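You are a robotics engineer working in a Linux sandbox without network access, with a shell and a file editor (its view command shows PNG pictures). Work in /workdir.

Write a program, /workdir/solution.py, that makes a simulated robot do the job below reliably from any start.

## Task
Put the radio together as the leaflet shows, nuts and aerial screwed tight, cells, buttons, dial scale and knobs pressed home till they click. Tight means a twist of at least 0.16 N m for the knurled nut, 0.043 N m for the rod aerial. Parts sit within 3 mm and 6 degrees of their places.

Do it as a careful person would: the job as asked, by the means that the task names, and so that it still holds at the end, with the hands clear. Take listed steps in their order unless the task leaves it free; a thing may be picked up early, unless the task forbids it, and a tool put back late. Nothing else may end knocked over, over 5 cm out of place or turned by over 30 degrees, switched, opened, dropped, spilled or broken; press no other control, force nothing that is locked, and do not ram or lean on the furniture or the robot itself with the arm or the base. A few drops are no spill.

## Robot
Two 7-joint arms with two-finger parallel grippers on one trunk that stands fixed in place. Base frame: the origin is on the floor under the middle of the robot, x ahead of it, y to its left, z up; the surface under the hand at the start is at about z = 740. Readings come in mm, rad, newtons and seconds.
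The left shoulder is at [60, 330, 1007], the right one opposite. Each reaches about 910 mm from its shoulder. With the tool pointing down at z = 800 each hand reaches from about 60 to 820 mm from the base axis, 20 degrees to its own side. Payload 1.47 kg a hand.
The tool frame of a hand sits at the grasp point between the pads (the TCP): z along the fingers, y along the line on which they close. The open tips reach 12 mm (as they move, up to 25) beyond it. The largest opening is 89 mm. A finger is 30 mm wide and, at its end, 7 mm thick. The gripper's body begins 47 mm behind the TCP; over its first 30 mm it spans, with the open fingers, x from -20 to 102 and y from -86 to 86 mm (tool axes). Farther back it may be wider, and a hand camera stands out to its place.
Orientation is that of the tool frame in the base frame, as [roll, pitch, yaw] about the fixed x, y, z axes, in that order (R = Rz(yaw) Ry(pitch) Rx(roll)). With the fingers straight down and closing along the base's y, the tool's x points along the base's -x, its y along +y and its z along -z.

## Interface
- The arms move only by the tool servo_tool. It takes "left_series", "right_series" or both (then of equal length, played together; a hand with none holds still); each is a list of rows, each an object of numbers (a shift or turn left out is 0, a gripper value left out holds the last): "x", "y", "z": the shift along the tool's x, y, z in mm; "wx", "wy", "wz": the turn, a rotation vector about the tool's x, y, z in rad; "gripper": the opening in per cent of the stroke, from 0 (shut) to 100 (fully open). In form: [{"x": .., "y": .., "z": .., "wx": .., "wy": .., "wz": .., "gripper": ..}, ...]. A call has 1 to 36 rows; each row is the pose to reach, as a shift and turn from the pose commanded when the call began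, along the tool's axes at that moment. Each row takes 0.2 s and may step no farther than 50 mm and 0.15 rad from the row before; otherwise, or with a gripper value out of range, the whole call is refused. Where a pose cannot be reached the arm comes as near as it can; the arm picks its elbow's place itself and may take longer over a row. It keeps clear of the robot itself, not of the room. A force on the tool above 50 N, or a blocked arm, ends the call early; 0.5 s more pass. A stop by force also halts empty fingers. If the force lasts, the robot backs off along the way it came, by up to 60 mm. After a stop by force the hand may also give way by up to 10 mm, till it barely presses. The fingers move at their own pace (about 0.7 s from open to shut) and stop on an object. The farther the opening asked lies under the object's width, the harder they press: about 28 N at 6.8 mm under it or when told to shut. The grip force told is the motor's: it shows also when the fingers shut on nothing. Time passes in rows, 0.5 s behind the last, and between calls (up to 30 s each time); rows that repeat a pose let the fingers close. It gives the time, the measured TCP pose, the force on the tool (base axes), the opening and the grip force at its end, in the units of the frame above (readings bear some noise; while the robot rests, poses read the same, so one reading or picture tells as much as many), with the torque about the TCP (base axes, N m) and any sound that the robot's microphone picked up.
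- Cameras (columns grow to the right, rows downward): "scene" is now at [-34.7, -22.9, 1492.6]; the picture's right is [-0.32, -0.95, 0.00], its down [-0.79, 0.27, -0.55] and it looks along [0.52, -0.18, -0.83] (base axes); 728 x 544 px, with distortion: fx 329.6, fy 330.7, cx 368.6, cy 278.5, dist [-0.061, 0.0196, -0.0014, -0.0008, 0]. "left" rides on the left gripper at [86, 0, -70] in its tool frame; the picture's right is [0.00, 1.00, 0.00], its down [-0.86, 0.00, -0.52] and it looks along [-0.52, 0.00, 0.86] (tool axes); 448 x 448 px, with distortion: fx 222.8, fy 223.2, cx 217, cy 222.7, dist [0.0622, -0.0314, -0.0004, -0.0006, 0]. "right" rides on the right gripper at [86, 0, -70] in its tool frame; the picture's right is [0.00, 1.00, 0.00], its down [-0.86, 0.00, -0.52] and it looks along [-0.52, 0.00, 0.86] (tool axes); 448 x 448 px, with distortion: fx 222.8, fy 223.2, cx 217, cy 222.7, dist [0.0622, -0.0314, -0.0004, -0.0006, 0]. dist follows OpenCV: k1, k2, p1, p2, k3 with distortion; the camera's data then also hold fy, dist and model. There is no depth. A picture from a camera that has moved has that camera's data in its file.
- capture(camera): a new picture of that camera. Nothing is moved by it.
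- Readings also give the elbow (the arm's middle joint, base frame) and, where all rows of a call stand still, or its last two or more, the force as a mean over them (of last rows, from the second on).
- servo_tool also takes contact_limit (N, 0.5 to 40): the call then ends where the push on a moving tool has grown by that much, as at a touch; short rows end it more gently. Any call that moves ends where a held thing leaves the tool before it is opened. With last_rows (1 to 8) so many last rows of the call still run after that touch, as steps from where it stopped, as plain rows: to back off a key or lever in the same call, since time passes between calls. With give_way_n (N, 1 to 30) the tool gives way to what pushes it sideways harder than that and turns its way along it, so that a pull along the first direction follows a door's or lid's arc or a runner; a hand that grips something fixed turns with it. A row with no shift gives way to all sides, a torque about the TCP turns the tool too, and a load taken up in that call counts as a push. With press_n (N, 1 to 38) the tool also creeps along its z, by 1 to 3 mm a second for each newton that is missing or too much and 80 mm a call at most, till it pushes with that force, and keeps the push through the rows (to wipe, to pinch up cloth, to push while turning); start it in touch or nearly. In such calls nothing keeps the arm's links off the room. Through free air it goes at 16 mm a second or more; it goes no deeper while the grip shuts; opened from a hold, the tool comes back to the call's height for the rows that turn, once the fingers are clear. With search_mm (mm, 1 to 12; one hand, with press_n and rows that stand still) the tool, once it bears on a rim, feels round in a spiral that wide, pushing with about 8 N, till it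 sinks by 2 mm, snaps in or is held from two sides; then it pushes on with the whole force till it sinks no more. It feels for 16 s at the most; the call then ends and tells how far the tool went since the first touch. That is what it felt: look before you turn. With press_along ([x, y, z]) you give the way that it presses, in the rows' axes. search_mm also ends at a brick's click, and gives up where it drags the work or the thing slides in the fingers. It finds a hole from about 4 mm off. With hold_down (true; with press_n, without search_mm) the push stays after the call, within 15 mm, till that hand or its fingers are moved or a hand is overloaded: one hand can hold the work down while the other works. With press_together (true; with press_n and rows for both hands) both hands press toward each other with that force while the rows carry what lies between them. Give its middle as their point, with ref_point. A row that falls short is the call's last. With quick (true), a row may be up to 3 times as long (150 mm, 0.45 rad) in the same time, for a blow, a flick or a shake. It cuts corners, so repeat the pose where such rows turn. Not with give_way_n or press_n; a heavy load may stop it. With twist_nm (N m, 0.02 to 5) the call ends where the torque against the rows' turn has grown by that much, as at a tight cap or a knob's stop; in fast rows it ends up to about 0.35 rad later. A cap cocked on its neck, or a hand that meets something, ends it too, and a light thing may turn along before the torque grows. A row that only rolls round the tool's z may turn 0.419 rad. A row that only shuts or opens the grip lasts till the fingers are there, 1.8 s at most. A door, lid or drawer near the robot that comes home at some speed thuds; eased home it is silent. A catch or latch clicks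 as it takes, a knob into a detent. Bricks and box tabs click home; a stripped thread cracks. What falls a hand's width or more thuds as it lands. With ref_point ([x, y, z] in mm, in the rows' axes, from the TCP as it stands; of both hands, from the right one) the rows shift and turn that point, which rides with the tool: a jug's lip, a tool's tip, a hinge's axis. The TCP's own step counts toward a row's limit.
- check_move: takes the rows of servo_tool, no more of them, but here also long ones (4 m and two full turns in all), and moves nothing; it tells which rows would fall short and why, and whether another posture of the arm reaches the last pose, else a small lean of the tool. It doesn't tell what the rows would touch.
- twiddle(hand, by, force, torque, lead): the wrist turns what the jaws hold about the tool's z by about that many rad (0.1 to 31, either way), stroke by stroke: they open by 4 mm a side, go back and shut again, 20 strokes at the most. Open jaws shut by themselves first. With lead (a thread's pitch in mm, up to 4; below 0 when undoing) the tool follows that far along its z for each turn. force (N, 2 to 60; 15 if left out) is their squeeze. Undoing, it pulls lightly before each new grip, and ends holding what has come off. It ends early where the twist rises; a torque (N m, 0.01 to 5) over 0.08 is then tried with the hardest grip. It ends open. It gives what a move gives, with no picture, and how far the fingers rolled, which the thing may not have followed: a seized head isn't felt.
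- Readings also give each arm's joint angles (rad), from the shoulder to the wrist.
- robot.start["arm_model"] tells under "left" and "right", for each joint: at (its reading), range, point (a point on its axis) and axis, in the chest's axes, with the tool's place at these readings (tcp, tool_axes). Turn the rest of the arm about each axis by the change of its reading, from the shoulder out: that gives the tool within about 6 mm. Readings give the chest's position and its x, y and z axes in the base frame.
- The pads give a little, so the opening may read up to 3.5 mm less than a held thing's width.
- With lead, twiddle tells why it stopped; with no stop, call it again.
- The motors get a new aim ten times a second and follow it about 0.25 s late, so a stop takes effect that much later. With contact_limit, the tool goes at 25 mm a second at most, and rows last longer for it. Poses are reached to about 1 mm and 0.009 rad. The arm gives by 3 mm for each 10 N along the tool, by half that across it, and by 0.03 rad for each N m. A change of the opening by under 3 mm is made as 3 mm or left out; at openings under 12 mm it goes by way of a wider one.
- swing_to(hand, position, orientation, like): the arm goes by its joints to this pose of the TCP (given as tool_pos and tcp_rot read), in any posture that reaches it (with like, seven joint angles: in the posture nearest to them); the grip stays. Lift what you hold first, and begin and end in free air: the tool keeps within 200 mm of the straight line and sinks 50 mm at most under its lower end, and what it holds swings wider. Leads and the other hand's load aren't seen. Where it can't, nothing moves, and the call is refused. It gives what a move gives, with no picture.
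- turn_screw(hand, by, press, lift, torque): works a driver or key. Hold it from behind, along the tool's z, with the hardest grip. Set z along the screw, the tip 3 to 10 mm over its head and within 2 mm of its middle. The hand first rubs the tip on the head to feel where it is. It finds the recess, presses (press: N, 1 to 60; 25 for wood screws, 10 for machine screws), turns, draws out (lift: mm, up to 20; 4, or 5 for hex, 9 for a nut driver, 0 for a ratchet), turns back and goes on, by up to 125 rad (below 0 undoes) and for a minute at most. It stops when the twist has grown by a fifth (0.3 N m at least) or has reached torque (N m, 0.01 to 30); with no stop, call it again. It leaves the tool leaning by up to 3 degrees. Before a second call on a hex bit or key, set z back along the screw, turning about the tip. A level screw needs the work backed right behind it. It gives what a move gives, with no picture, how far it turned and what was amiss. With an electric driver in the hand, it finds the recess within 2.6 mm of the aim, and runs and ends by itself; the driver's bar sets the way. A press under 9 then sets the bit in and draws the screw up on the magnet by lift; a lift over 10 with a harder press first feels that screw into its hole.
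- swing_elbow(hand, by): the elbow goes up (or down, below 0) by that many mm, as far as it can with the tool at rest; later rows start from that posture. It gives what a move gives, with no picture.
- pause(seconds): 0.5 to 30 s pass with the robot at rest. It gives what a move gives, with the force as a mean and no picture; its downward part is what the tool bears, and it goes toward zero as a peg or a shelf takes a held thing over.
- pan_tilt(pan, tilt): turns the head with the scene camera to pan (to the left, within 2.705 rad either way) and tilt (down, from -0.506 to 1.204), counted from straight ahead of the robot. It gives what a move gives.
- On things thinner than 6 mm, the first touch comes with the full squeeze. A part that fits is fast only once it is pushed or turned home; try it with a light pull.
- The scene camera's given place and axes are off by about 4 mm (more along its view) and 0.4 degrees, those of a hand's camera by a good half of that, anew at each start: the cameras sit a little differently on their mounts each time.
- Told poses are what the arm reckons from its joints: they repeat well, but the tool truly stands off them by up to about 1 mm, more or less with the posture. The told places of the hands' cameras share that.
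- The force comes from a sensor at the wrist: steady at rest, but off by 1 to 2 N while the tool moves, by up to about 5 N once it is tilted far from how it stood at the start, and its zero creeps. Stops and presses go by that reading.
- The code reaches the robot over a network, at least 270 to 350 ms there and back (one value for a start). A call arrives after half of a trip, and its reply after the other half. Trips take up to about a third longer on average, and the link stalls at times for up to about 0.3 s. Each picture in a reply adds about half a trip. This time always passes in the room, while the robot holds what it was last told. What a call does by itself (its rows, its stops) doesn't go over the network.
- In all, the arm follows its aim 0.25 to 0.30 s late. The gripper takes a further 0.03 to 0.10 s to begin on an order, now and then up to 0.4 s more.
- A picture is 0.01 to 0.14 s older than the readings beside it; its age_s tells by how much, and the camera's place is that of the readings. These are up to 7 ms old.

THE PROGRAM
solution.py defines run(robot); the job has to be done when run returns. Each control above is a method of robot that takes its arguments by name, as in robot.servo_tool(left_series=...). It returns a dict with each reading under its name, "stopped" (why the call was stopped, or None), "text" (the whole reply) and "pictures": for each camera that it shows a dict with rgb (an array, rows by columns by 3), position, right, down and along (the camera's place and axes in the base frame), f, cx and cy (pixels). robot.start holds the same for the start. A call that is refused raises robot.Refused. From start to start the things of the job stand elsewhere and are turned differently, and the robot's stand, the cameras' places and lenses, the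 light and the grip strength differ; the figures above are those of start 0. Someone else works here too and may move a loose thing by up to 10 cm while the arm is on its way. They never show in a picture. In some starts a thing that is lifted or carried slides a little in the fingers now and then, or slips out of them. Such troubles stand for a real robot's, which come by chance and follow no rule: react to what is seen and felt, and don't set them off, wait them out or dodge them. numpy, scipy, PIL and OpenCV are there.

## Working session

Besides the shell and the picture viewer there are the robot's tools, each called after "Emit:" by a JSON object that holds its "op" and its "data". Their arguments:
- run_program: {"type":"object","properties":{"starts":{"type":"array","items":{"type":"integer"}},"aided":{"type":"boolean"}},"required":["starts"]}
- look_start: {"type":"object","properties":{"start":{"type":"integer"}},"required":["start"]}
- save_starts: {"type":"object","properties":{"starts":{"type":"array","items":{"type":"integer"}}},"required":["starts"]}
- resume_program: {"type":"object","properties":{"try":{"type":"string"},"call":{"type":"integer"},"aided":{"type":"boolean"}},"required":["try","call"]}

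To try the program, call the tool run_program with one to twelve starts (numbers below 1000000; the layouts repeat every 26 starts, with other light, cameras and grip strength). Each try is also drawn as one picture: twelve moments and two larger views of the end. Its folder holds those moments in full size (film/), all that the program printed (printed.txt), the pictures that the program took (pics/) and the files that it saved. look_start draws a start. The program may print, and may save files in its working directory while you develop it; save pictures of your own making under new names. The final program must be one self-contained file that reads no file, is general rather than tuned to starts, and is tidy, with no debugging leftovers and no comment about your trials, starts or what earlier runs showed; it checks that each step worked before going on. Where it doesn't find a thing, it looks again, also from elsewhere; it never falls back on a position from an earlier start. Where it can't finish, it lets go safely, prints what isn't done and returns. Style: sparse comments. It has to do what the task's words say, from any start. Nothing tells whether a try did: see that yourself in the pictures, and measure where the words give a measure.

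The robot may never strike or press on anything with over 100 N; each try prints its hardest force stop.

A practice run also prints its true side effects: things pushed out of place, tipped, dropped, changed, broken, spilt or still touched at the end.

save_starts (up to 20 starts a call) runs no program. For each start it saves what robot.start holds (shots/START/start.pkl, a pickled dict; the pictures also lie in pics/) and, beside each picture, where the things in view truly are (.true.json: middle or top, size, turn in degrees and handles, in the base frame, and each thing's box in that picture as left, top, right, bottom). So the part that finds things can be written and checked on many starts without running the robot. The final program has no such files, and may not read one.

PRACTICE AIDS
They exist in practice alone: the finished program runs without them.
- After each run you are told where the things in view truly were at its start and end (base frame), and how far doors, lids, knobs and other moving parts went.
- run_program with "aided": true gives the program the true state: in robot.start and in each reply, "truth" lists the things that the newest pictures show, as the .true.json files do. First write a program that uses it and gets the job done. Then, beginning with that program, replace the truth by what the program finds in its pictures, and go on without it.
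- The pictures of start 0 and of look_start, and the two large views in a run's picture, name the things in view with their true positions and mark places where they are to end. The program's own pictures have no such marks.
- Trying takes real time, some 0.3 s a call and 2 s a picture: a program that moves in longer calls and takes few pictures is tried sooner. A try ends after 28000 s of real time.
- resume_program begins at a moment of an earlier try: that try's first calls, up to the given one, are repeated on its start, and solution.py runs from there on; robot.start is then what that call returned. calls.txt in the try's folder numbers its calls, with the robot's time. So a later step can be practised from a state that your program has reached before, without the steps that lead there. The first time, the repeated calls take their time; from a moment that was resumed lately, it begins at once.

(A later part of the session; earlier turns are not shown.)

```bash
cd /workdir && cat src/60_world.py src/70_hand.py
```

```text
# ---------------------------------------------------------------- what lies where

LARGE = ['tray', 'leaflet', 'cabinet', 'panel', 'chassis', 'handle']
SMALL = ['cell', 'cell', 'cell', 'rod', 'speaker', 'amplifier', 'tuner', 'dial scale', 'nut', 'nut',
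         'red button', 'blue button', 'yellow button', 'tuning knob', 'volume knob', 'transformer', 'aerial']
GOOD = 0.35


def around(point, radius):
    return lambda points: np.linalg.norm((points - point)[..., :2], axis=-1) < radius


def levelled(T, height=TABLE):
    return pose((*T[:2, 3], height)) @ turn(Z, heading(T[:3, 0]))


def unspun(thing):
    """A round part's pose, spun about its axis so that its y axis is level."""
    R = thing.pose[:3, :3]
    if thing.kind in ROLLERS or thing.kind in ROUND:
        axis = R[:, 0 if thing.kind in ROLLERS else 2]
        y = unit(np.cross(Z, axis) + 1e-6 * R[:, 1])
        R = np.c_[axis, y, np.cross(axis, y)] if thing.kind in ROLLERS else np.c_[np.cross(y, axis), y, axis]
    return pose(thing.pose[:3, 3], rot(rotvec(R)))


def right_way(thing, views, others, before):
    """The thing as found, or its look-alike the other way round or up where the pictures speak for that."""
    kind = thing.kind
    if kind == 'dial scale':
        ways = [thing.pose @ S for S in spins(Z, 2)] + [upside_down(thing) @ S for S in spins(Z, 2)]
        ways = sorted(ways, key=lambda T: (-round(T[2, 2]), -redness(kind, T, views)))
        close = [view for view in views if np.linalg.norm(view.pose[:3, 3] - thing.middle) < 230]
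        thing.pose = ways[2] if redness(kind, ways[0], close) < -0.1 else ways[0]
    elif kind in TWO_WAY:
        flipped = settle(Thing(kind, thing.pose @ turn(Z, 180), thing.shape), views, others, 0.03 * (abs(thing.pose[2, :3]).max() < 0.9999))
        if kind in TELLS and abs(facing(thing, views)) > 0.03:
            return thing if facing(thing, views) > 0 else flipped
        return max((thing, flipped), key=lambda find: find.quality if before is None else find.pose[:3, 0] @ before[:3, 0])
    elif kind in BOARDS and not racked(thing):
        thing.pose = board_way(thing, views, before)
    elif kind in CAPS and bore_down(thing, views) < 0:
        thing.pose = upside_down(thing)
    elif kind == 'nut':
        flipped = settle(Thing(kind, upside_down(thing)), views, others, 0.1 * (abs(thing.pose[2, :3]).max() < 0.9999))
        return max((thing, flipped), key=lambda find: find.quality * sum(len(view.visible_edges(find.shape, find.pose, others)) for view in views))
    return thing


class World:
    def __init__(self):
        self.things, self.doubt, self.failures = [Thing(kind) for kind in LARGE + SMALL], 0, []
        self.table = np.array([600, -290])

    def first(self, kind):
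        return next(thing for thing in self.things if thing.kind == kind)

    def besides(self, *these):
        return [thing for thing in self.things if thing not in these and thing.pose is not None]

    def radio(self):
        return [thing for thing in self.besides() if thing.mounted]

    def from_edge(self, points):
        """How far inside the table's outline points are."""
        return (TABLE_SIZE / 2 - np.abs(points[..., :2] - self.table)).min(-1)

    def measure_table(self, views):
        """Places the table by the near and left edges of its colour."""
        points = np.concatenate([view.table_points(np.argwhere((view.on_table > 4.6) & (view.fingers == 0))[::3, ::-1]) for view in views])
        (xs, across), (ys, along) = (np.unique(cells, return_counts=True) for cells in np.unique((points[:, :2] / 6).round(), axis=0).T)
        self.table = 6 * np.array([xs[across > 50].min(), ys[along > 40].max()]) + TABLE_SIZE / 2 * (1, -1)

    def move_radio(self, base, T):
        change = T @ inv(base.pose)
        for thing in self.radio():
            thing.pose = change @ thing.pose

    def close_up(self):
        """From here on the chassis stands for itself with the cabinet on, and what is inside is out of sight."""
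        for thing in self.besides(self.first('chassis')):
            thing.pose = None if thing.mounted else thing.pose
        self.first('chassis').shape = shape_of('case')

    def decks(self, kind):
        """The things on which a part of this kind may lie, each with the height of its top."""
        return [(thing, thing.pose[2, 3] + DECKS[thing.kind]) for thing in self.besides()
                if thing.kind in DECKS and thing.kind != kind and kind not in FLAT]

    def levels(self, kind):
        """The heights at which a part may rest: on the table, on a deck or on what stands on the chassis."""
        return [TABLE, *(top for _, top in self.decks(kind))] * 4 + [TABLE + height for height in (24, 37, 51, 64, 80, 92, 110) if self.radio()]

    def ground(self, points, kind, below=np.inf):
        height = np.full(np.shape(points)[:-1], TABLE)
        for deck, top in self.decks(kind):
            if top < below:
                height = np.maximum(height, top * (np.abs(apply(inv(deck.pose), points)[..., :2]) < deck.shape.high[:2]).all(-1))
        return height

    def laid_flat(self, thing):
        """The nearest pose in which one of the thing's axes is plumb and it lies on the ground if it nearly does."""
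        T = unspun(thing)
        axis = T[:3, np.abs(T[2, :3]).argmax()]
        flat = Thing(thing.kind, pose(thing.middle, align(axis, Z * np.sign(axis[2])) @ T[:3, :3]) @ pose(-thing.shape.middle))
        height = lowest(flat) - self.ground(thing.middle, thing.kind, thing.middle[2])
        return shifted(flat.pose, -Z * height * (height < 4))

    def find(self, thing, views, inside=lambda points: True, least=GOOD / 2, enough=GOOD + 0.1):
        """Searches the free pixels for a thing, and moves it to the best find if that is good enough."""
        best, others, tray = Thing(thing.kind), self.besides(thing), self.first('tray')
        home = tray.pose @ HOMES[thing.kind] if tray.pose is not None and thing.kind in HOMES else None
        hints = [T for T in (thing.pose, home, thing.seat) if T is not None and inside(T[:3, 3])]
        for count, keep, lean in ((1500, 6, 0), (4000, 10, 0.5), (4000, 10, 0.15)):
            if best.quality < enough:
                found = search(thing.kind, views, self, inside, others, () if lean else hints, count, keep, lean * (thing.kind not in FLAT))
                found = [find for find in found if find.quality > best.quality + lean / 10 and (thing.kind not in BOARDS or find.pose[2, 2] > -0.7)]
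                best = found[0] if found else best
        if best.pose is None:
            return False
        if thing.kind in BOARDS:
            best = right_way(best, views, others, thing.pose)
        if thing.kind not in FLAT and not racked(best):
            flat = settle(Thing(thing.kind, self.laid_flat(best)), views, others)
            if flat.quality > best.quality - (0.1 if gap(flat.pose, unspun(best))[1] < (20 if thing.kind in CAPS else 6) else 0.03):
                flat.pose, best = self.laid_flat(flat), flat
        best = right_way(best, views, others, thing.pose)
        if best.quality >= least:
            thing.pose, thing.quality = shifted(unspun(best), Z * max(0, TABLE - lowest(best))), best.quality
        return best.quality >= least

    def discover(self, things, views):
        """Finds things in turn; each good find is kept out of the later searches."""
        for thing in things:
            if not self.find(thing, views):
                thing.pose, thing.quality = None, 0
            elif thing.quality > GOOD or thing.kind in LARGE:
                for view in views:
                    view.cover([thing], afresh=False)

    def room(self, points, thing):
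        """How far points, seen from above, lie from the table's edge and from all but one thing."""
        flat = points * (1, 1, 0)
        gaps = [other.shape.distance(apply(inv(other.pose), flat + Z * (lowest(other) + 3))) for other in self.besides(thing)]
        return np.min([self.from_edge(points), *gaps], axis=0)

    def distances(self, points, things):
        """How far each point is from the table, the walls and things."""
        walls = (self.table - points[:, :2]) * (1, -1) + TABLE_SIZE / 2
        return np.min([points[:, 2] - TABLE, *walls.T, *(thing.shape.distance(apply(inv(thing.pose), points)) for thing in things)], axis=0)

    def clearance(self, points, things, limit=30.0):
        """How far points stay from the table, the walls and things, up to the limit."""
        low, high = points.min(0), points.max(0)
        least = min(limit, *self.distances(np.array([low, high]), []))
        for thing in things:
            shape, middle = thing.shape, thing.middle
            if np.linalg.norm(middle - np.clip(middle, low, high)) < shape.radius + least:
                local = apply(inv(thing.pose), points)
                local = local[(np.abs(local - shape.middle) < shape.high - shape.middle + max(least, 0)).all(1)]
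                if len(local):
                    least = min(least, shape.distance(local[::len(local) // 4000 + 1]).min())
        return least


# ---------------------------------------------------------------- hands

Hold = collections.namedtuple('Hold', 'cost hand tool part width opening')


def upward(tool):
    """The way out of a grip that is closest to straight up."""
    return unit(Z - tool[:3, 1] * tool[2, 1])


class Hand(Arm):
    """An arm that knows the table: it keeps clear of things, looks at them and carries them."""

    def __init__(self, robot, side, world):
        self.world, self.held, self.grip, self.held_width, self.other = world, None, None, 0, None
        self.clicks, self.tare, self.askew = 0, np.zeros(3), False
        super().__init__(robot, side)
        self.park = tool_pose((300, 430, 1060), 20) if side == 'left' else tool_pose((330, -640, 1060), -30)

    def read(self, reply):
        super().read(reply)
        self.clicks += any(sound in str(reply.get('heard')) for sound in ('snap', 'click'))
        self.leant = 'leant on' in reply['text']
        if self.held:
            self.held.pose = self.tool @ self.grip
        return reply

    def solve(self, targets, near=None, slack=0.15):
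        """As for an arm, without the postures in which the wrist or the forearm would meet something."""
        angles, strain = super().solve(targets, near, slack)
        _, axes, points = self.forward(angles)
        low = np.flatnonzero(np.isfinite(strain) & (points[:, 5, 2] < TABLE + 270))
        for back, aside in ((0, -20), (0, 20), (80, 0), (160, 0)) if len(low) else ():
            room = self.world.distances(points[low, 5] - axes[low, 4] * back + axes[low, 5] * aside, self.world.besides(self.held))
            strain[low[room < 70 - 60 * slack]] = np.inf
        return angles, strain

    def body(self):
        return [Thing('hand', self.tool, shape) for shape in (fingers(round(max(self.width, 0))), WRIST)]

    def surroundings(self, *without):
        return self.world.besides(self.held, *without) + (self.other.body() if self.other.held else [])

    def clearance(self, poses, opening=None, ignore=(), limit=30.0):
        shapes = fingers(round(max(self.width, 0) if opening is None else opening)), WRIST
        points = [shape.face for shape in shapes] + [shape.corners for shape in shapes]
        if self.held and opening is None:
            points += [apply(self.grip, self.held.shape.face[:800]), apply(self.grip, self.held.shape.corners)]
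        points, things = np.concatenate(points).astype(np.float32), self.surroundings(*ignore)
        for T in poses:
            if limit > -2:
                limit = self.world.clearance(apply(T, points), things, limit)
        return limit

    def check_load(self, reply):
        if self.held and (self.width < self.held_width - max(1.0, min(4, self.held_width / 2)) or 'left the' in str(reply['stopped'])):
            self.call('pause', seconds=0.8)
            kind, self.held_width, self.askew = self.held.kind, self.width, self.width > 1
            self.held = self.held if self.askew else None
            raise Trouble(f'the {kind} has {"turned in" if self.askew else "slipped out of"} the {self.side} hand')

    def check(self, reply):
        """Whether a free move got to its end; raises where it met something or the load is gone."""
        self.check_load(reply)
        if reply['stopped'] and 'left the' not in reply['stopped']:
            raise Trouble(f'the {self.side} hand was stopped: {reply["stopped"]}')
        return not reply['stopped']

    def glide(self, *targets, step=30, opening=None):
        poses = [T for A, B in zip((self.aim, *targets), targets) for T in between(A, B, step, 0.12)]
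        if not self.check(self.servo(poses, opening)):
            self.check(self.servo(between(self.aim, targets[-1], step, 0.12), opening))

    def creep(self, target):
        """A short move, with the arm's lag made up for."""
        if gap(self.aim, target)[0] > 12:
            raise Trouble('the place has moved away under the hand')
        self.glide(target, step=3)
        miss = step_between(self.tool, target) * (1, 1, 0, 0, 0, 0)
        if np.linalg.norm(miss) > 0.55:
            self.glide(nudged(self.aim, 0.8 * miss))

    def open_to(self, opening):
        if abs(self.width - opening) > 1.5:
            self.servo([self.aim], opening)

    def posture(self, target):
        """Joint angles for a pose, near the present ones where that strains the arm no more than need be."""
        (fresh, fresh_strain), (near, near_strain) = self.solve(target, None, 0.28), self.solve(target, self.joints, 0.28)
        if np.isinf(min(fresh_strain[0], near_strain[0])):
            raise Trouble(f'the {self.side} hand cannot reach {target[:3, 3].round()}')
        return near[0] if near_strain[0] < fresh_strain[0] + 0.5 else fresh[0]

    def raised(self, T, joints, height):
        """The pose lifted to a height and moved in or out as far as reach asks, with its joint angles."""
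        if T[2, 3] >= height:
            return T, joints
        inward = (self.shoulder - T[:3, 3]) * (1, 1, 0)
        inward = unit(inward) * np.sign(np.linalg.norm(inward) - 450)
        poses = [shifted(T, Z * (height - T[2, 3]) + inward * d) for d in (0, 15, 30, 50, 80, 120)]
        angles, strain = self.solve(poses, joints)
        best = np.argmin(strain + 0.1 * np.arange(len(poses)))
        return poses[best], angles[best]

    def go(self, target):
        """Moves to a pose in free air, over whatever stands in the way."""
        goal = self.posture(target)
        if not self.other.held and np.linalg.norm(self.other.tool[:3, 3] - target[:3, 3]) < 500 and target is not self.park:
            self.other.rest()
        margin = min(12, self.clearance([self.tool, target]) - 1.5)
        if np.abs(goal - self.joints).max() < 0.5 and self.clearance(between(self.tool, target)) > margin:
            return self.glide(target)
        for height in range(870, 1100, 30):
            (A, start), (B, end) = self.raised(self.tool, self.joints, height), self.raised(target, goal, height)
            angles = np.linspace(start, end, 3 + int(np.abs(end - start).max() * 5 + gap(A, B)[0] / 25))
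            path = self.forward(angles)[0]
            if self.clearance(path) > 22 and self.clearance(between(self.tool, A, 15) + between(B, target, 15)) > margin:
                break
        if A is not self.tool:
            self.glide(A, step=40)
        half = len(path) // 2
        try:
            if np.linalg.norm(path[half, :3, 3] - (A + B)[:3, 3] / 2) > 110:
                self.check(self.swing(path[half], angles[half]))
                path = path[half:]
            self.check(self.swing(B, end))
        except Refusal:
            self.glide(*path[1:-1], B)
        if B is not target:
            self.glide(target)

    def rest(self):
        if gap(self.tool, self.park)[0] > 20:
            self.go(self.park)

    def look(self, target=None):
        if target is not None:
            self.go(target)
        view = View(self, self.robot.capture(camera=self.side)['pictures'][self.side])
        self.tool = view.tool
        if self.held:
            self.held.pose = self.tool @ self.grip
        return view

    def viewpoints(self, point, distance, pitches, ignore):
        """Reachable poses with the point in the clear half of the picture, the handiest first, each with its line of sight."""
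        poses = [tool_pose(point, a, p) @ pose(-MOUNT[:3, 3] - distance * unit(np.array([-0.38, 0, 1]))) for p in pitches for a in range(0, 360, 30)]
        angles, strain = self.solve(poses)
        cost = strain + 0.08 * np.abs(angles - self.joints).max(1)
        for k in np.argsort(cost)[:np.isfinite(cost).sum()]:
            eye = (poses[k] @ MOUNT)[:3, 3]
            blocked = any(thing.shape.hides(apply(inv(thing.pose), [point]), apply(inv(thing.pose), eye))[0] for thing in self.world.besides(*ignore))
            if not blocked and self.clearance([poses[k]]) > 15:
                yield poses[k], unit(eye - point)

    def look_round(self, point, distance, count, ignore, pitches=(0, 25, 50)):
        """Yields a growing list of pictures of a point, each from another side."""
        views, sights = [], []
        for _ in range(count):
            options = self.viewpoints(point, distance, pitches, ignore)
            target, sight = next(((T, s) for T, s in options if all(s @ other < 0.91 for other in sights)), (None, Z))
            if target is not None or not views:
                views.append(self.look(target))
                sights.append(sight)
                yield views

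    def best_hold(self, offers, near=None, suits=None, ignore=()):
        """The best of (cost, tool pose, part pose, width) that is in reach, has room for the fingers and has not failed twice, or None."""
        if not offers:
            return None
        angles, strain = self.solve([offer[1] for offer in offers])
        costs = strain + [cost + (self.world.doubt * RANDOM.random() if near is None else min(sum(gap(near, tool)), 40) / 16) for cost, tool, _, _ in offers]
        failed = np.array([sum(np.less(gap(offer[1], T), (8, 18)).all() for T in self.world.failures) for offer in offers])
        costs += np.where(failed < 2, 2.0 * failed, np.inf)
        best, least = None, np.inf
        for k in np.argsort(costs)[:200]:
            if costs[k] >= least:
                break
            _, tool, part, width = offers[k]
            if suits and not suits(inv(tool) @ part, width):
                continue
            for play in (18, 10, 6):
                opening = min(width + play, STROKE)
                way = [shifted(tool, upward(tool) * d) for d in (6, 18, 40)]
                room = self.clearance(way, opening, ignore, 2.5 * self.clearance([tool], opening, ignore, 1.2))
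                cost = costs[k] + (18 - play) / 12 + (3 - room) / 2 + 8 * (room < 0.5)
                if room > -2 and cost < least and np.isfinite(self.solve(way[-1], angles[k])[1][0]):
                    best, least = Hold(cost, self, tool, part, width, opening), cost
                if room > 2.5:
                    break
        return best

    def touch(self, target, force, step=5.0):
        """Moves slowly in a straight line till a touch; returns how far short of the target it ended.

        A stop that leaves no force on the tool counts only once the hand gets no farther."""
        way, self.tare, short = unit(target[:3, 3] - self.aim[:3, 3]), self.force, np.inf
        while True:
            reply = self.servo(between(self.aim, target, step), contact_limit=force)
            self.check_load(reply)
            before, short = short, (target[:3, 3] - self.tool[:3, 3]) @ way
            if self.leant:
                return np.inf
            if not reply['stopped'] or short < 2.5 or short > before - 1.5 or (self.tare - self.force) @ way > 1.5:
                return short

    def close_on(self, thing, hold):
        """Shuts the fingers, which centre and square the part between them."""
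        self.servo([self.aim] * 2, 0)
        if not -3.5 < self.width - hold.width < 2.5:
            raise Trouble(f'the fingers found {self.width} mm, not the {thing.kind}')
        grip = inv(hold.tool) @ hold.part
        miss = step_between(np.eye(4), inv(self.tool) @ hold.tool) * (1, 0, 1, 0, 1, 0)
        self.held, self.grip, self.held_width = thing, nudged(np.eye(4), miss) @ grip, self.width
        thing.pose = self.tool @ self.grip

    def lift(self):
        """Lifts what the fingers have closed on, after a light pull where it might be fast to the radio."""
        start, up, thing = self.aim, upward(self.aim), self.held
        if self.world.ground(thing.middle, thing.kind) > ALOFT:
            self.glide(shifted(start, up * 4))
            print('  pull', self.tare[2] - self.force[2])  # dev
            if self.tare[2] - self.force[2] > (3.7 if thing.kind in ('cabinet', 'panel') else 2.4):
                self.glide(start)
                self.let_go(self.width + 5)
                self.glide(shifted(start, up * 50))
                raise Stuck(f'the {thing.kind} is fast to the radio')
        self.glide(*(shifted(start, up * height) for height in (4, 12, 40)))

    def let_go(self, opening):
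        self.held, self.askew = None, False
        self.servo([self.aim] * 2, opening)
```

```bash
cd /workdir && cat src/80_steps.py && sed -n 1,250p src/90_job.py
```

```text
# ---------------------------------------------------------------- the leaflet

def spins(axis, count):
    return [turn(axis, 360 * k / count) for k in range(count)]


def holding(tip, width, azimuths=(0, 180), pitches=(0,)):
    """Tool poses in a part's frame that put the fingertips at a point."""
    return [tool_pose(tip, a, p) @ pose((0, 0, -fingertip(width))) for a in azimuths for p in pitches]


SYMMETRY = {'transformer': [A @ B for A in spins(Z, 2) for B in (np.eye(4), pose(21.8 * Z) @ turn(X, 180))],
            'handle': spins(Z, 2), 'speaker': spins(Z, 4), 'cell': spins(X, 36),
            'rod': [A @ B for A in spins(Z, 2) for B in spins(X, 36)], **{kind: spins(Z, 24) for kind in ROUND}}
DIAMETERS = {'red button': 16, 'yellow button': 16, 'blue button': 16, 'volume knob': 22, 'tuning knob': 28}
# Parts that are large enough for both hands at once: lying the wrong way, they are turned in the air.
PASSED = ('speaker', *BOARDS, 'handle', 'dial scale', 'aerial')

# Where a part can be pinched to move it about: the middle, the closing axis, the width and how deep the tips may go.
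PINCHES = {
    'transformer': [((0, 0, 13), Y, 13, 7), ((0, 0, 13), X, 24, 7)],
    'speaker': [((0, 0, 17), turn(Z, a)[:3, 0], 26.2, 3.7) for a in (0, 22, 45, 67)] + [((0, -19, 1.3), X, 58, 7)],
    'amplifier': [((0, 0, z), X, 44, 7) for z in (14, 30, 52)] + [((0, 0, 35), Z, 70, 7)],
    'tuner': [((0, 0, z), X, 56, 7) for z in (12, 24, 44)] + [((0, 0, 30), Z, 60, 7)],
    'cell': [((0, 0, 0), Y, 25.2, 7), ((0, 0, 0), X, 49.6, 7)], 'rod': [((0, 0, 0), Y, 12.8, 2.4), ((39, 0, 0), Y, 10, 2.4)],
    'cabinet': [((x, s * 44.15, 80), Y, 3.7, 10) for s in SIDES for x in (0, -30, 30)] + [((s * 87.15, 0, 78), X, 3.7, 12) for s in SIDES],
    'panel': [((0, -28, 15.5), Y, 23.3, 5), ((0, -28, 15.5), X, 73.3, 5)],
    'handle': [((0, 0, 34), Y, 15.6, 7), ((68, 0, 2), Y, 16.2, 7), ((70, 0, 2), Z, 4, 6.5)],
    'nut': [((0, 0, 8.5), Y, 22, 5)], 'dial scale': [((0, 0, 1.75), X, 68, 3), ((0, 0, 1.75), Y, 18, 3)], 'aerial': [((0, 0, 27), Y, 9, 6)],
    **{kind: [((0, 0, 7), Y, width, 5.5)] for kind, width in DIAMETERS.items()}}


class Step:
    """A part's place on the chassis or the panel, how it is held on the way there and how it is made fast.

    The part first meets the radio at the height 'entry' over its seat; the hand lets go 'short' of the seat.
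    A part that hides the radio from the camera is first held 'back' by so much."""

    def __init__(self, kind, base, seat, width, holds, entry, finish='set', short=0, turns=(np.eye(4),), play=5, back=0):
        self.kind, self.base, self.seat, self.width, self.holds = kind, base, seat, width, holds
        self.entry, self.finish, self.short, self.turns, self.play, self.back = entry, finish, short, turns, play, back
        self.thing, self.turned, self.urged, self.done = None, 0, False, False


def leaflet_steps():
    speaker = pose((-38, -35.35, 40)) @ turn(X, -90)
    cap = lambda kind, x, y, z, entry: Step(kind, 'panel', pose((x, y, z)), DIAMETERS[kind], holding((0, 3 * np.sign(y), 5), DIAMETERS[kind], (90, 270)), entry, 'press', 3, play=3.5)
    return [
        Step('transformer', 'chassis', pose((-42, 1, 11)), 13, holding((-4, 0, 14.5), 13, (0,)), 4, play=4),
        Step('speaker', 'chassis', speaker, 58, [inv(speaker) @ T for T in holding((-38, -34, 46), 58, (90, 270))], 31),
        Step('amplifier', 'chassis', pose((38, -3, 11)), 1.6, holding((0, 0, 54), 1.6), 26.5, play=7),
        Step('tuner', 'chassis', pose((40, -28, 11)), 1.6, holding((0, 0, 44), 1.6), 26.5, play=6),
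        *(Step('cell', 'chassis', pose((x, 25, 23.6)), 25.2, holding((-x / 10, 0, -3), 25.2, {-53: (0,), 0: (0, 180), 53: (180,)}[x], (0, -9)), 51, 'press', 10, [turn(X, -14)], 4) for x in CELL_XS),
        Step('rod', 'chassis', pose((0, 25, 56.6)), 12.8, holding((0, 0, -2.4), 12.8), 9),
        Step('cabinet', 'chassis', pose((0, 0, 6)), 3.7, [T for s in SIDES for T in holding((0, s * 44.15, 72), 3.7, pitches=(0, 15, 30))], 107),
        Step('panel', 'chassis', pose((0, 0, 88.8)), 23.3, holding((0, -28, 10.7), 23.3), 19, back=75),
        Step('handle', 'panel', pose((0, 0, 9.2)), 15.6, holding((0, 0, 28), 15.6), 15),
        *(Step('nut', 'panel', pose((x, 0, 12.9)), 22, holding((0, 0, 5.5), 22, (0,)), 11.3, 'screw', 6, spins(Z, 12)) for x in STUD_XS),
        *(cap(kind, x, 29, 10.2, 6.3) for kind, x in zip(CAPS, STEM_XS)),
        Step('dial scale', 'panel', pose((0, -28, 19.3)), 68, holding((0, 0, -0.5), 68, (90, 270)), 4, 'press', 2.5),
        cap('volume knob', -60, -28, 10, 10), cap('tuning knob', 60, -28, 10, 10),
        Step('aerial', 'panel', pose((44, 29, 11.3)), 9, holding((0, 0, 50), 9, (0,)), 7.7, 'screw', 5, spins(Z, 12))]


def leaning(tool):
    """Degrees by which a tool's fingers are off the plumb line."""
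    return np.arccos(np.clip(-tool[2, 2], -1, 1)) / DEG


def grounded(thing, R):
    """The pose with these axes that puts a part's middle over the origin and its lowest point level with it."""
    return pose(-R @ thing.shape.middle * (1, 1, 0) - Z * (thing.shape.corners @ R[2]).min(), R)


def ways_down(thing, grip):
    """The ways to set a held part down, best upright, each with its cost, the part's pose when let go and its pose at rest."""
    tool, ways = inv(grip), []
    y, tips = tool[:3, 1], apply(tool, box(-15.2, 15.2, -9, 9, 20, 24.5))
    for up, lean in itertools.product(UPS[thing.kind], (0, -10, 10, -20, 20)):
        if abs(up @ y) < 0.45:
            rest = align(up, Z)
            R = align(rest @ rot(y * lean * DEG) @ unit(up - y * (up @ y)), Z) @ rest
            if -30 <= np.arctan2(R[2] @ tool[:3, 0], -R[2] @ tool[:3, 2]) / DEG <= 55:
                T = grounded(thing, R)
                drop = max(0, -apply(T, tips)[:, 2].min() + 0.5)
                cost = (1 - up[2]) * (0.2 if thing.kind in PASSED else 6) + abs(lean) / 12 + drop / 3
                ways.append((cost, shifted(T, Z * drop), grounded(thing, rest)))
    return sorted(ways, key=lambda way: way[0])


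def loose_offers(thing):
    """Ways to pick a part up as it lies, with the fingers' low corner just over the ground or, for a thin part, on it."""
    offers, ground = [], lowest(thing)
    for S, (middle, axis, width, depth), sign in itertools.product(SYMMETRY.get(thing.kind, [np.eye(4)]), PINCHES[thing.kind], SIDES):
        part = thing.pose @ S
        middle, y = apply(part, middle), sign * part[:3, :3] @ axis
        if abs(y[2]) > 0.45 or sign < 0 and thing.kind in ROUND or thing.kind in ROLLERS and axis is X and part[2, 2] < 0.99:
            continue
        down, thin = unit(y * y[2] - Z), middle[2] < ground + 3
        for (degrees, shift), reach in itertools.product([(0, 0), (0, 9), (0, -9)] + ([] if thin else [(20, 0), (35, 0), (50, 0), (-25, 0)]), {depth, 2.4}):
            R, pitch = np.c_[np.cross(y, down), y, down] @ rot(Y * degrees * DEG), abs(degrees) * DEG
            height = middle[2] - ground - (-1.3 if thin else 1.4) - abs(y[2]) * (width / 2 + 7)
            inside = min(reach, height / (np.cos(pitch) + np.sin(pitch)))
            aside = np.sign(degrees) * max(0, 15.2 - (height - inside * np.cos(pitch)) / np.sin(pitch)) if pitch else shift
            tool = pose(middle, R) @ pose((aside, 0, inside - fingertip(width)))
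            ways = ways_down(thing, inv(tool) @ part) if inside > 0.5 else []
            if ways:
                lever = np.linalg.norm((middle - thing.middle)[:2])
                offers.append((ways[0][0] + pitch + abs(shift) / 12 + 3 * abs(y[2]) + max(0, 4 - inside) / 2 + (depth - reach) / 10 + lever / 25, tool, part, width))
    return offers


def meetings(step, seatings, grip, width):
    """The ways in which the right hand can join the left on a part: the cost, the hold and the part's symmetric turn."""
    left = apply(inv(grip), np.r_[WRIST.face, fingers(round(width + 16)).face[::2], fingers(round(width)).face[::2]])
    right = WRIST, fingers(round(step.width)), fingers(round(step.width + 18))
    return [(cost, hold, S) for cost, hold in seatings for S in SYMMETRY.get(step.kind, [np.eye(4)])[::1 + 2 * (step.kind in ROUND)]
            if all(shape.distance(apply(inv(S @ hold), left)).min() > 4 for shape in right)]


# ---------------------------------------------------------------- the job

SURVEY = {'right': [((460, -160, 990), 0), ((530, -160, 970), 31), ((680, -400, 970), 31), ((460, -400, 990), 0), ((460, -640, 990), 0), ((550, -640, 970), 31),
                    ((620, -520, 980), 5), ((620, -260, 980), 5)],
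          'left': [((460, 200, 990), 0), ((570, 200, 970), 31), ((680, -20, 970), 31), ((460, -20, 990), 0)]}
ASIDES = ((-75, 0, -25), (-70, 0, -70), (0, 70, -40), (0, -70, -40), (-50, 0, -110), (0, 0, -60))
FLANKS = ((-45, 85, -10), (-45, -85, -10), (-45, 60, -50), (-45, -60, -50), (0, 70, -40), (0, -70, -40))
PROBES = ((0, 0), (1.2, 0), (-1.2, 0), (0, 1), (0, -1), (2.4, 0), (-2.4, 0), (1.2, 1.2), (-1.2, -1.2), (1.2, -1.2), (-1.2, 1.2))
TELLING = ('speaker', 'cabinet', 'panel', 'handle', 'dial scale')
LEEWAY = {'speaker': 6, 'amplifier': 9, 'tuner': 9, 'dial scale': 2}
THREADS = {'nut': (1.0, 0.16), 'aerial': (0.8, 0.043)}
PRESS_SPOTS = {'speaker': (-38, -34), 'cabinet': (0, -44), 'panel': (0, -28)}
ATTEMPTS = 12
HEIGHTS = {'chassis': TABLE, 'panel': TABLE + 88.8}


class Job:
    def __init__(self, robot):
        self.robot, self.world, self.steps = robot, World(), leaflet_steps()
        self.left, self.right = Hand(robot, 'left', self.world), Hand(robot, 'right', self.world)
        self.left.other, self.right.other = self.hands = self.right, self.left

    # ---- looking

    def overview(self):
        views = []
        for hand in self.hands:
            sway = RANDOM.uniform(-1, 1, 3) * (0, 90, 0) * (self.world.doubt > 0)
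            targets = [tool_pose(point + sway, 0, pitch) for point, pitch in SURVEY[hand.side]]
            views += [hand.look(T) for T, strain in zip(targets, hand.solve(targets)[1]) if np.isfinite(strain)]
        return views

    def survey(self):
        world = self.world
        views = self.overview()
        world.measure_table(views)
        for view in views:
            view.cover([])
        world.discover(world.things[:len(LARGE)], views)
        marks = [thing for thing in world.besides() if thing.kind in ('chassis', 'cabinet', 'panel', 'tray')]
        for thing in marks:
            thing.pose = levelled(thing.pose)
        for hand in self.hands:
            fit(marks, [view for view in views if view.arm is hand], (), (4, 3, 2, 1.5, 1.2), (3, 3, 0.01, 1e-4, 1e-4, 0.03), True)
            print(hand.side, step_between(np.eye(4), hand.mount) * [1, 1, 1, 1e3, 1e3, 1e3])  # dev
        settle(world.first('leaflet'), views, marks)
        for view in views:
            view.cover(world.besides())
        world.discover(world.things[len(LARGE):], views)
        print('survey', ' | '.join(f'{t.kind} {t.quality:.2f} ' + ('' if t.pose is None else str(t.middle.round().astype(int).tolist())) for t in world.things))  # dev

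    def calibrate(self):
        """Finds how the right camera sits on its mount, from all round the chassis."""
        chassis = self.world.first('chassis')
        *_, views = self.right.look_round(chassis.middle - 30 * Z, 215, 4, [chassis], (0,))
        ways = [settle(Thing('chassis', chassis.pose @ S), views, self.world.besides(chassis)) for S in spins(Z, 2)]
        print('ways', [round(way.quality, 2) for way in ways])  # dev
        chassis.pose = max(ways, key=lambda way: way.quality).pose
        quality = fit([chassis], views, self.world.besides(chassis), (5, 4, 3, 2, 1.5, 1.5, 1.2, 1.2), (4, 4, 0.01, 1e-4, 1e-4, 0.03), True, 0.25)
        print('calibrate', len(views), quality, step_between(np.eye(4), self.right.mount) * [1, 1, 1, 1e3, 1e3, 1e3], chassis.pose[:3, 3], heading(chassis.pose[:3, 0]))  # dev
        chassis.mounted, chassis.quality = True, GOOD

    def locate(self, thing, views, radius=40, point=None):
        """Whether the pictures show the thing within a radius of where it was, if need be on top of the radio."""
        point = thing.middle if point is None else point
        decks = [deck for deck, _ in self.world.decks(thing.kind) if deck.kind != 'tray']
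        near = [deck for deck in decks if np.linalg.norm((deck.middle - point)[:2]) < radius + deck.shape.radius]
        for bare in ([], near) if near else ([],):
            for view in views:
                view.cover(self.world.besides(thing, *bare))
            if self.world.find(thing, views, around(point, radius + thing.shape.radius), GOOD + 0.05 * bool(bare), 0.7):
                print('  locate', thing.kind, True, round(thing.quality, 2), thing.middle, 'moved', thing.middle - point, 'tilt', round(leaning(thing.pose @ pose(R=DOWN)), 1), 'BARE' * bool(bare))  # dev
                return True
        print('  locate', thing.kind, False)  # dev
        return False

    def hand_at(self, point):
        return self.right if point[1] < 0 else self.left

    def look_near(self, thing, point, radius=150):
        """Whether the thing is seen near a point, from one side or another."""
        point = np.r_[point[:2], self.world.ground(point, thing.kind) + 10]
        return any(self.locate(thing, views, radius, point) for views in self.hand_at(point).look_round(point, 260, 3, self.world.besides()))

    def hunt(self, thing, afresh=False):
        """Looks for a thing near where it was, then all over the table, then behind the large things."""
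        if not afresh and thing.pose is not None and self.look_near(thing, thing.middle):
            return
        views = self.overview()
        thing.pose = None
        for view in views:
            view.cover(self.world.besides())
        self.world.discover([thing], views)
        if thing.pose is not None and (thing.quality > GOOD or self.look_near(thing, thing.middle)):
            return
        thing.pose = None
        if not any(self.look_near(thing, other.middle, 220) for other in self.world.besides() if other.kind in ('chassis', 'cabinet', 'tray')):
            raise Trouble(f'the {thing.kind} is nowhere to be seen')

    def sight_radio(self, base, views):
        """Fits the chassis or the panel, and moves all that is mounted along with it."""
        before, others, height = base.pose, self.world.besides(base), HEIGHTS[base.kind]

        def attempt(T):
            for _ in range(3):
                self.world.move_radio(base, levelled(T, height))
                seen = Thing(base.kind, base.pose, base.shape)
                quality = fit([seen], views, others, (5, 4, 3, 2, 1.5, 1.2), (3, 3, 0.3, 0.003, 0.003, 0.03), sway=0.05)[0]
                T = seen.pose
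                if np.abs(apply(T, base.shape.corners) - apply(base.pose, base.shape.corners)).max() < 2:
                    break
            return quality, T

        quality, T = attempt(before)
        for count, reach, swivel, enough in ((5, 8, 0.08, max(0.42, 0.8 * base.quality)), (24, 60, 0.5, 0.42 * (not base.quality))):
            if quality < enough:
                for view in views:
                    view.cover([thing for thing in others if not thing.mounted])
                spread = np.array([reach, reach, 0, 0, 0, swivel])
                starts = climb(base.shape, scatter(np.tile(levelled(before, height), (count, 1, 1)), base.shape, spread), views, 0.7 * spread, 10, 30, 500)
                quality, T = max([(quality + 0.02, T), *map(attempt, starts)], key=lambda find: find[0])
                print('  radio searched', round(quality, 2))  # dev
        base.quality = quality * (quality > 0.33)
        self.world.move_radio(base, T if base.quality else before)
        print('  radio', round(quality, 2), (step_between(before, base.pose) * [1, 1, 1, 1e3, 1e3, 1e3])[[0, 1, 2, 5]])  # dev
        if not base.quality:
            raise Trouble('the radio is not where it was')

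    def sight_load(self, hand, view):
        """Measures how the part sits in the fingers: as it was taken, slid down or, where its shape can tell, any other way."""
        thing, others, y = hand.held, self.world.besides(hand.held), view.tool[:3, 1]
        sight, down = thing.middle - view.pose[:3, 3], -upward(view.tool)

        def attempt(T, along, freedom, windows=(3, 2, 1.5, 1.2)):
            seen = Thing(thing.kind, T)
            return fit([seen], [view], others, windows, freedom, sway=0.02, axes=np.c_[np.cross(y, along), y, along])[0], seen.pose

        quality, T = attempt(thing.pose, unit(sight - y * (sight @ y)), (0.15, 0.15, 0.02, 0.002, 0.001, 0.002))
        note = f'kept {quality:.2f}'  # dev
        if thing.kind not in BOARDS:
            slid, U = max((attempt(shifted(thing.pose, down * by), down, (0.03, 0.15, 2, 0.002, 0.001, 0.002)) for by in (2.5, 5, 8, 11)), key=lambda find: find[0])
            if slid > quality + 0.1 and gap(U, thing.pose)[0] > 2.2:
                quality, T = slid, U
                note += f' SLID {quality:.2f}'  # dev
            free, U = attempt(T, down, (2, 0.3, 3, 0.01, 0.1, 0.01), (8, 6, 5, 4, 3, 2, 1.5, 1.2))
            if free > quality + (0.03 if thing.kind in TELLING else 0.3):
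                quality, T = free, U
                note += f' free {quality:.2f}'  # dev
        print('  load', note, step_between(hand.grip @ pose(thing.shape.middle), inv(view.tool) @ T @ pose(thing.shape.middle)) * [1, 1, 1, 1e3, 1e3, 1e3])  # dev
        thing.pose, hand.grip = T, inv(view.tool) @ T

    # ---- picking up

    def seatings(self, step):
        """For each of a step's holds that the right hand can use at the radio: its cost and the best turn of the part."""
        base, options = self.world.first('chassis').pose @ pose(Z * (HEIGHTS[step.base] - TABLE)), list(itertools.product(step.holds, step.turns))
        cost = sum(self.right.solve([base @ pose(Z * height) @ step.seat @ S @ hold for hold, S in options])[1] for height in (0, step.entry + 60)) / 2
        cost = cost.reshape(len(step.holds), -1)
        radio = [thing for thing in self.world.things if thing.mounted or thing is step.thing]
        room = [self.right.clearance([base @ step.seat @ step.turns[row.argmin()] @ hold], step.width, radio, 5) for hold, row in zip(step.holds, cost)]
        return [(row.min() + leaning(step.seat @ hold) / 15 + 5 - max(free, -5), hold) for hold, row, free in zip(step.holds, cost, room) if np.isfinite(row.min())]

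    def first_hold(self, step, T, seatings, near=None):
        """The best hold on a part lying at T from which it gets to its seat without being put down, or None."""
        parts = [T @ S for S in SYMMETRY.get(step.kind, [np.eye(4)])]
        offers = [(cost + leaning(part @ hold) / 15, part @ hold, part, step.width) for cost, hold in seatings for part in parts if leaning(part @ hold) < 40]
        if offers or step.kind not in PASSED:
            return self.right.best_hold(offers, near)
        return self.left.best_hold(loose_offers(Thing(step.kind, T)), near, functools.partial(meetings, step, seatings))

    def look_over(self, hand, thing, tool, way):
        """Pictures of a thing from the side and from where the fingers come at it, and how far off that is."""
        over = max(40, ((apply(thing.pose, thing.shape.corners) - apply(tool, Z * 24)) @ way).max() + 22)
        hover = shifted(tool, way * over) @ pose((-5, 0, -8))
        edge_on = thing.kind in BOARDS and abs(tool[:3, 1] @ thing.pose[:3, 1]) > 0.7
        asides = [hover @ pose(offset) for offset in (FLANKS if edge_on else ASIDES)]
        asides = [T for T, strain in zip(asides, hand.solve(asides)[1]) if np.isfinite(strain) and hand.clearance([T]) > 12]
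        return [hand.look(T) for T in (*asides[:1 + edge_on], hover)], over

    def grasp(self, thing, plan):
        """Closes on the thing with the hold that the plan gives once it has been seen from close by; returns the hand, or None if there is no hold."""
        hold, still = plan(None), False
        for _ in range(5):
            if hold is None:
                return None
            hand, tool, before = hold.hand, hold.tool, thing.middle
            hand.open_to(max(hold.opening, 30))
            views, over = self.look_over(hand, thing, tool, upward(tool))
            if not self.locate(thing, views) and not still:
                if not self.locate(thing, views[-1:], 120):
                    self.hunt(thing)
                hold, still = plan(None), np.linalg.norm(thing.middle - before) < 5
                continue
            hold, still = plan(tool), False
            if hold and hold.hand is hand and max(gap(hold.tool, tool)) < 25:
                break
        else:
            raise Trouble(f'the {thing.kind} does not stay in sight')
        above = shifted(hold.tool, upward(hold.tool) * (over - 12))
        hand.glide(above, opening=hold.opening)
        try:
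            if hand.leant or hand.touch(hold.tool, 5) > 2.5 + 1.5 * self.world.doubt ** 2:
                raise Trouble(f'the {hand.side} hand met something over the {thing.kind}')
            hand.close_on(thing, hold)
        except Trouble:
            self.world.failures.append(hold.tool)
            hand.open_to(hold.opening)
            hand.glide(above)
            raise
        return hand

    def loose_hold(self, thing, near=None, ignore=()):
        offers = loose_offers(thing)
        return min(filter(None, (hand.best_hold(offers, near, None, ignore) for hand in self.hands)), key=lambda hold: hold.cost, default=None)

    def fetch(self, step, ignore=()):
        """Carries a part that cannot be taken as it lies to a free spot where it can; returns whether a hand got at it."""
        thing = step.thing
        print('  fetch', thing.kind, len(ignore) * 'ANYHOW')  # dev
        hand = self.grasp(thing, lambda near: self.loose_hold(thing, near, ignore))
        if hand:
            hand.lift()
            self.set_down(hand)
        return bool(hand)

    def dig_out(self, step):
        """For a part that offers no hold: looks closer, moves a neighbour away or feels for it among the tray's racks."""
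        thing = step.thing
        *_, views = self.hand_at(thing.middle).look_round(thing.middle, 160 + thing.shape.radius, 3, [thing])
        if self.locate(thing, views) and self.fetch(step):
            return
        steps = [step for step in self.steps if step.thing in self.world.besides(thing) and not step.thing.mounted]
        gaps = [step.thing.shape.distance(apply(inv(step.thing.pose) @ thing.pose, thing.shape.corners)).min() for step in steps]
        if not any(self.fetch(steps[k]) for k in np.argsort(gaps) if gaps[k] < 25 + 15 * self.world.doubt) and not self.fetch(step, [self.world.first('tray')]):
            raise Trouble(f'no hand can get at the {thing.kind}')

    def make_room(self, step):
        """Moves a part out of the way early where the finished radio would box it in."""
        chassis, thing = self.world.first('chassis'), step.thing
        if thing.pose is None or chassis.shape.distance(apply(inv(chassis.pose), [thing.middle]))[0] > 120 + thing.shape.radius:
            return
        now = self.loose_hold(thing)
        chassis.shape = shape_of('radio')
        later = self.loose_hold(thing)
        chassis.shape = shape_of('chassis')
        print('  room', thing.kind, now and round(now.cost, 1), later and round(later.cost, 1))  # dev
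        if now and (not later or later.cost > now.cost + 2.5):
            self.fetch(step)

    def free_spots(self, thing, hands):
```

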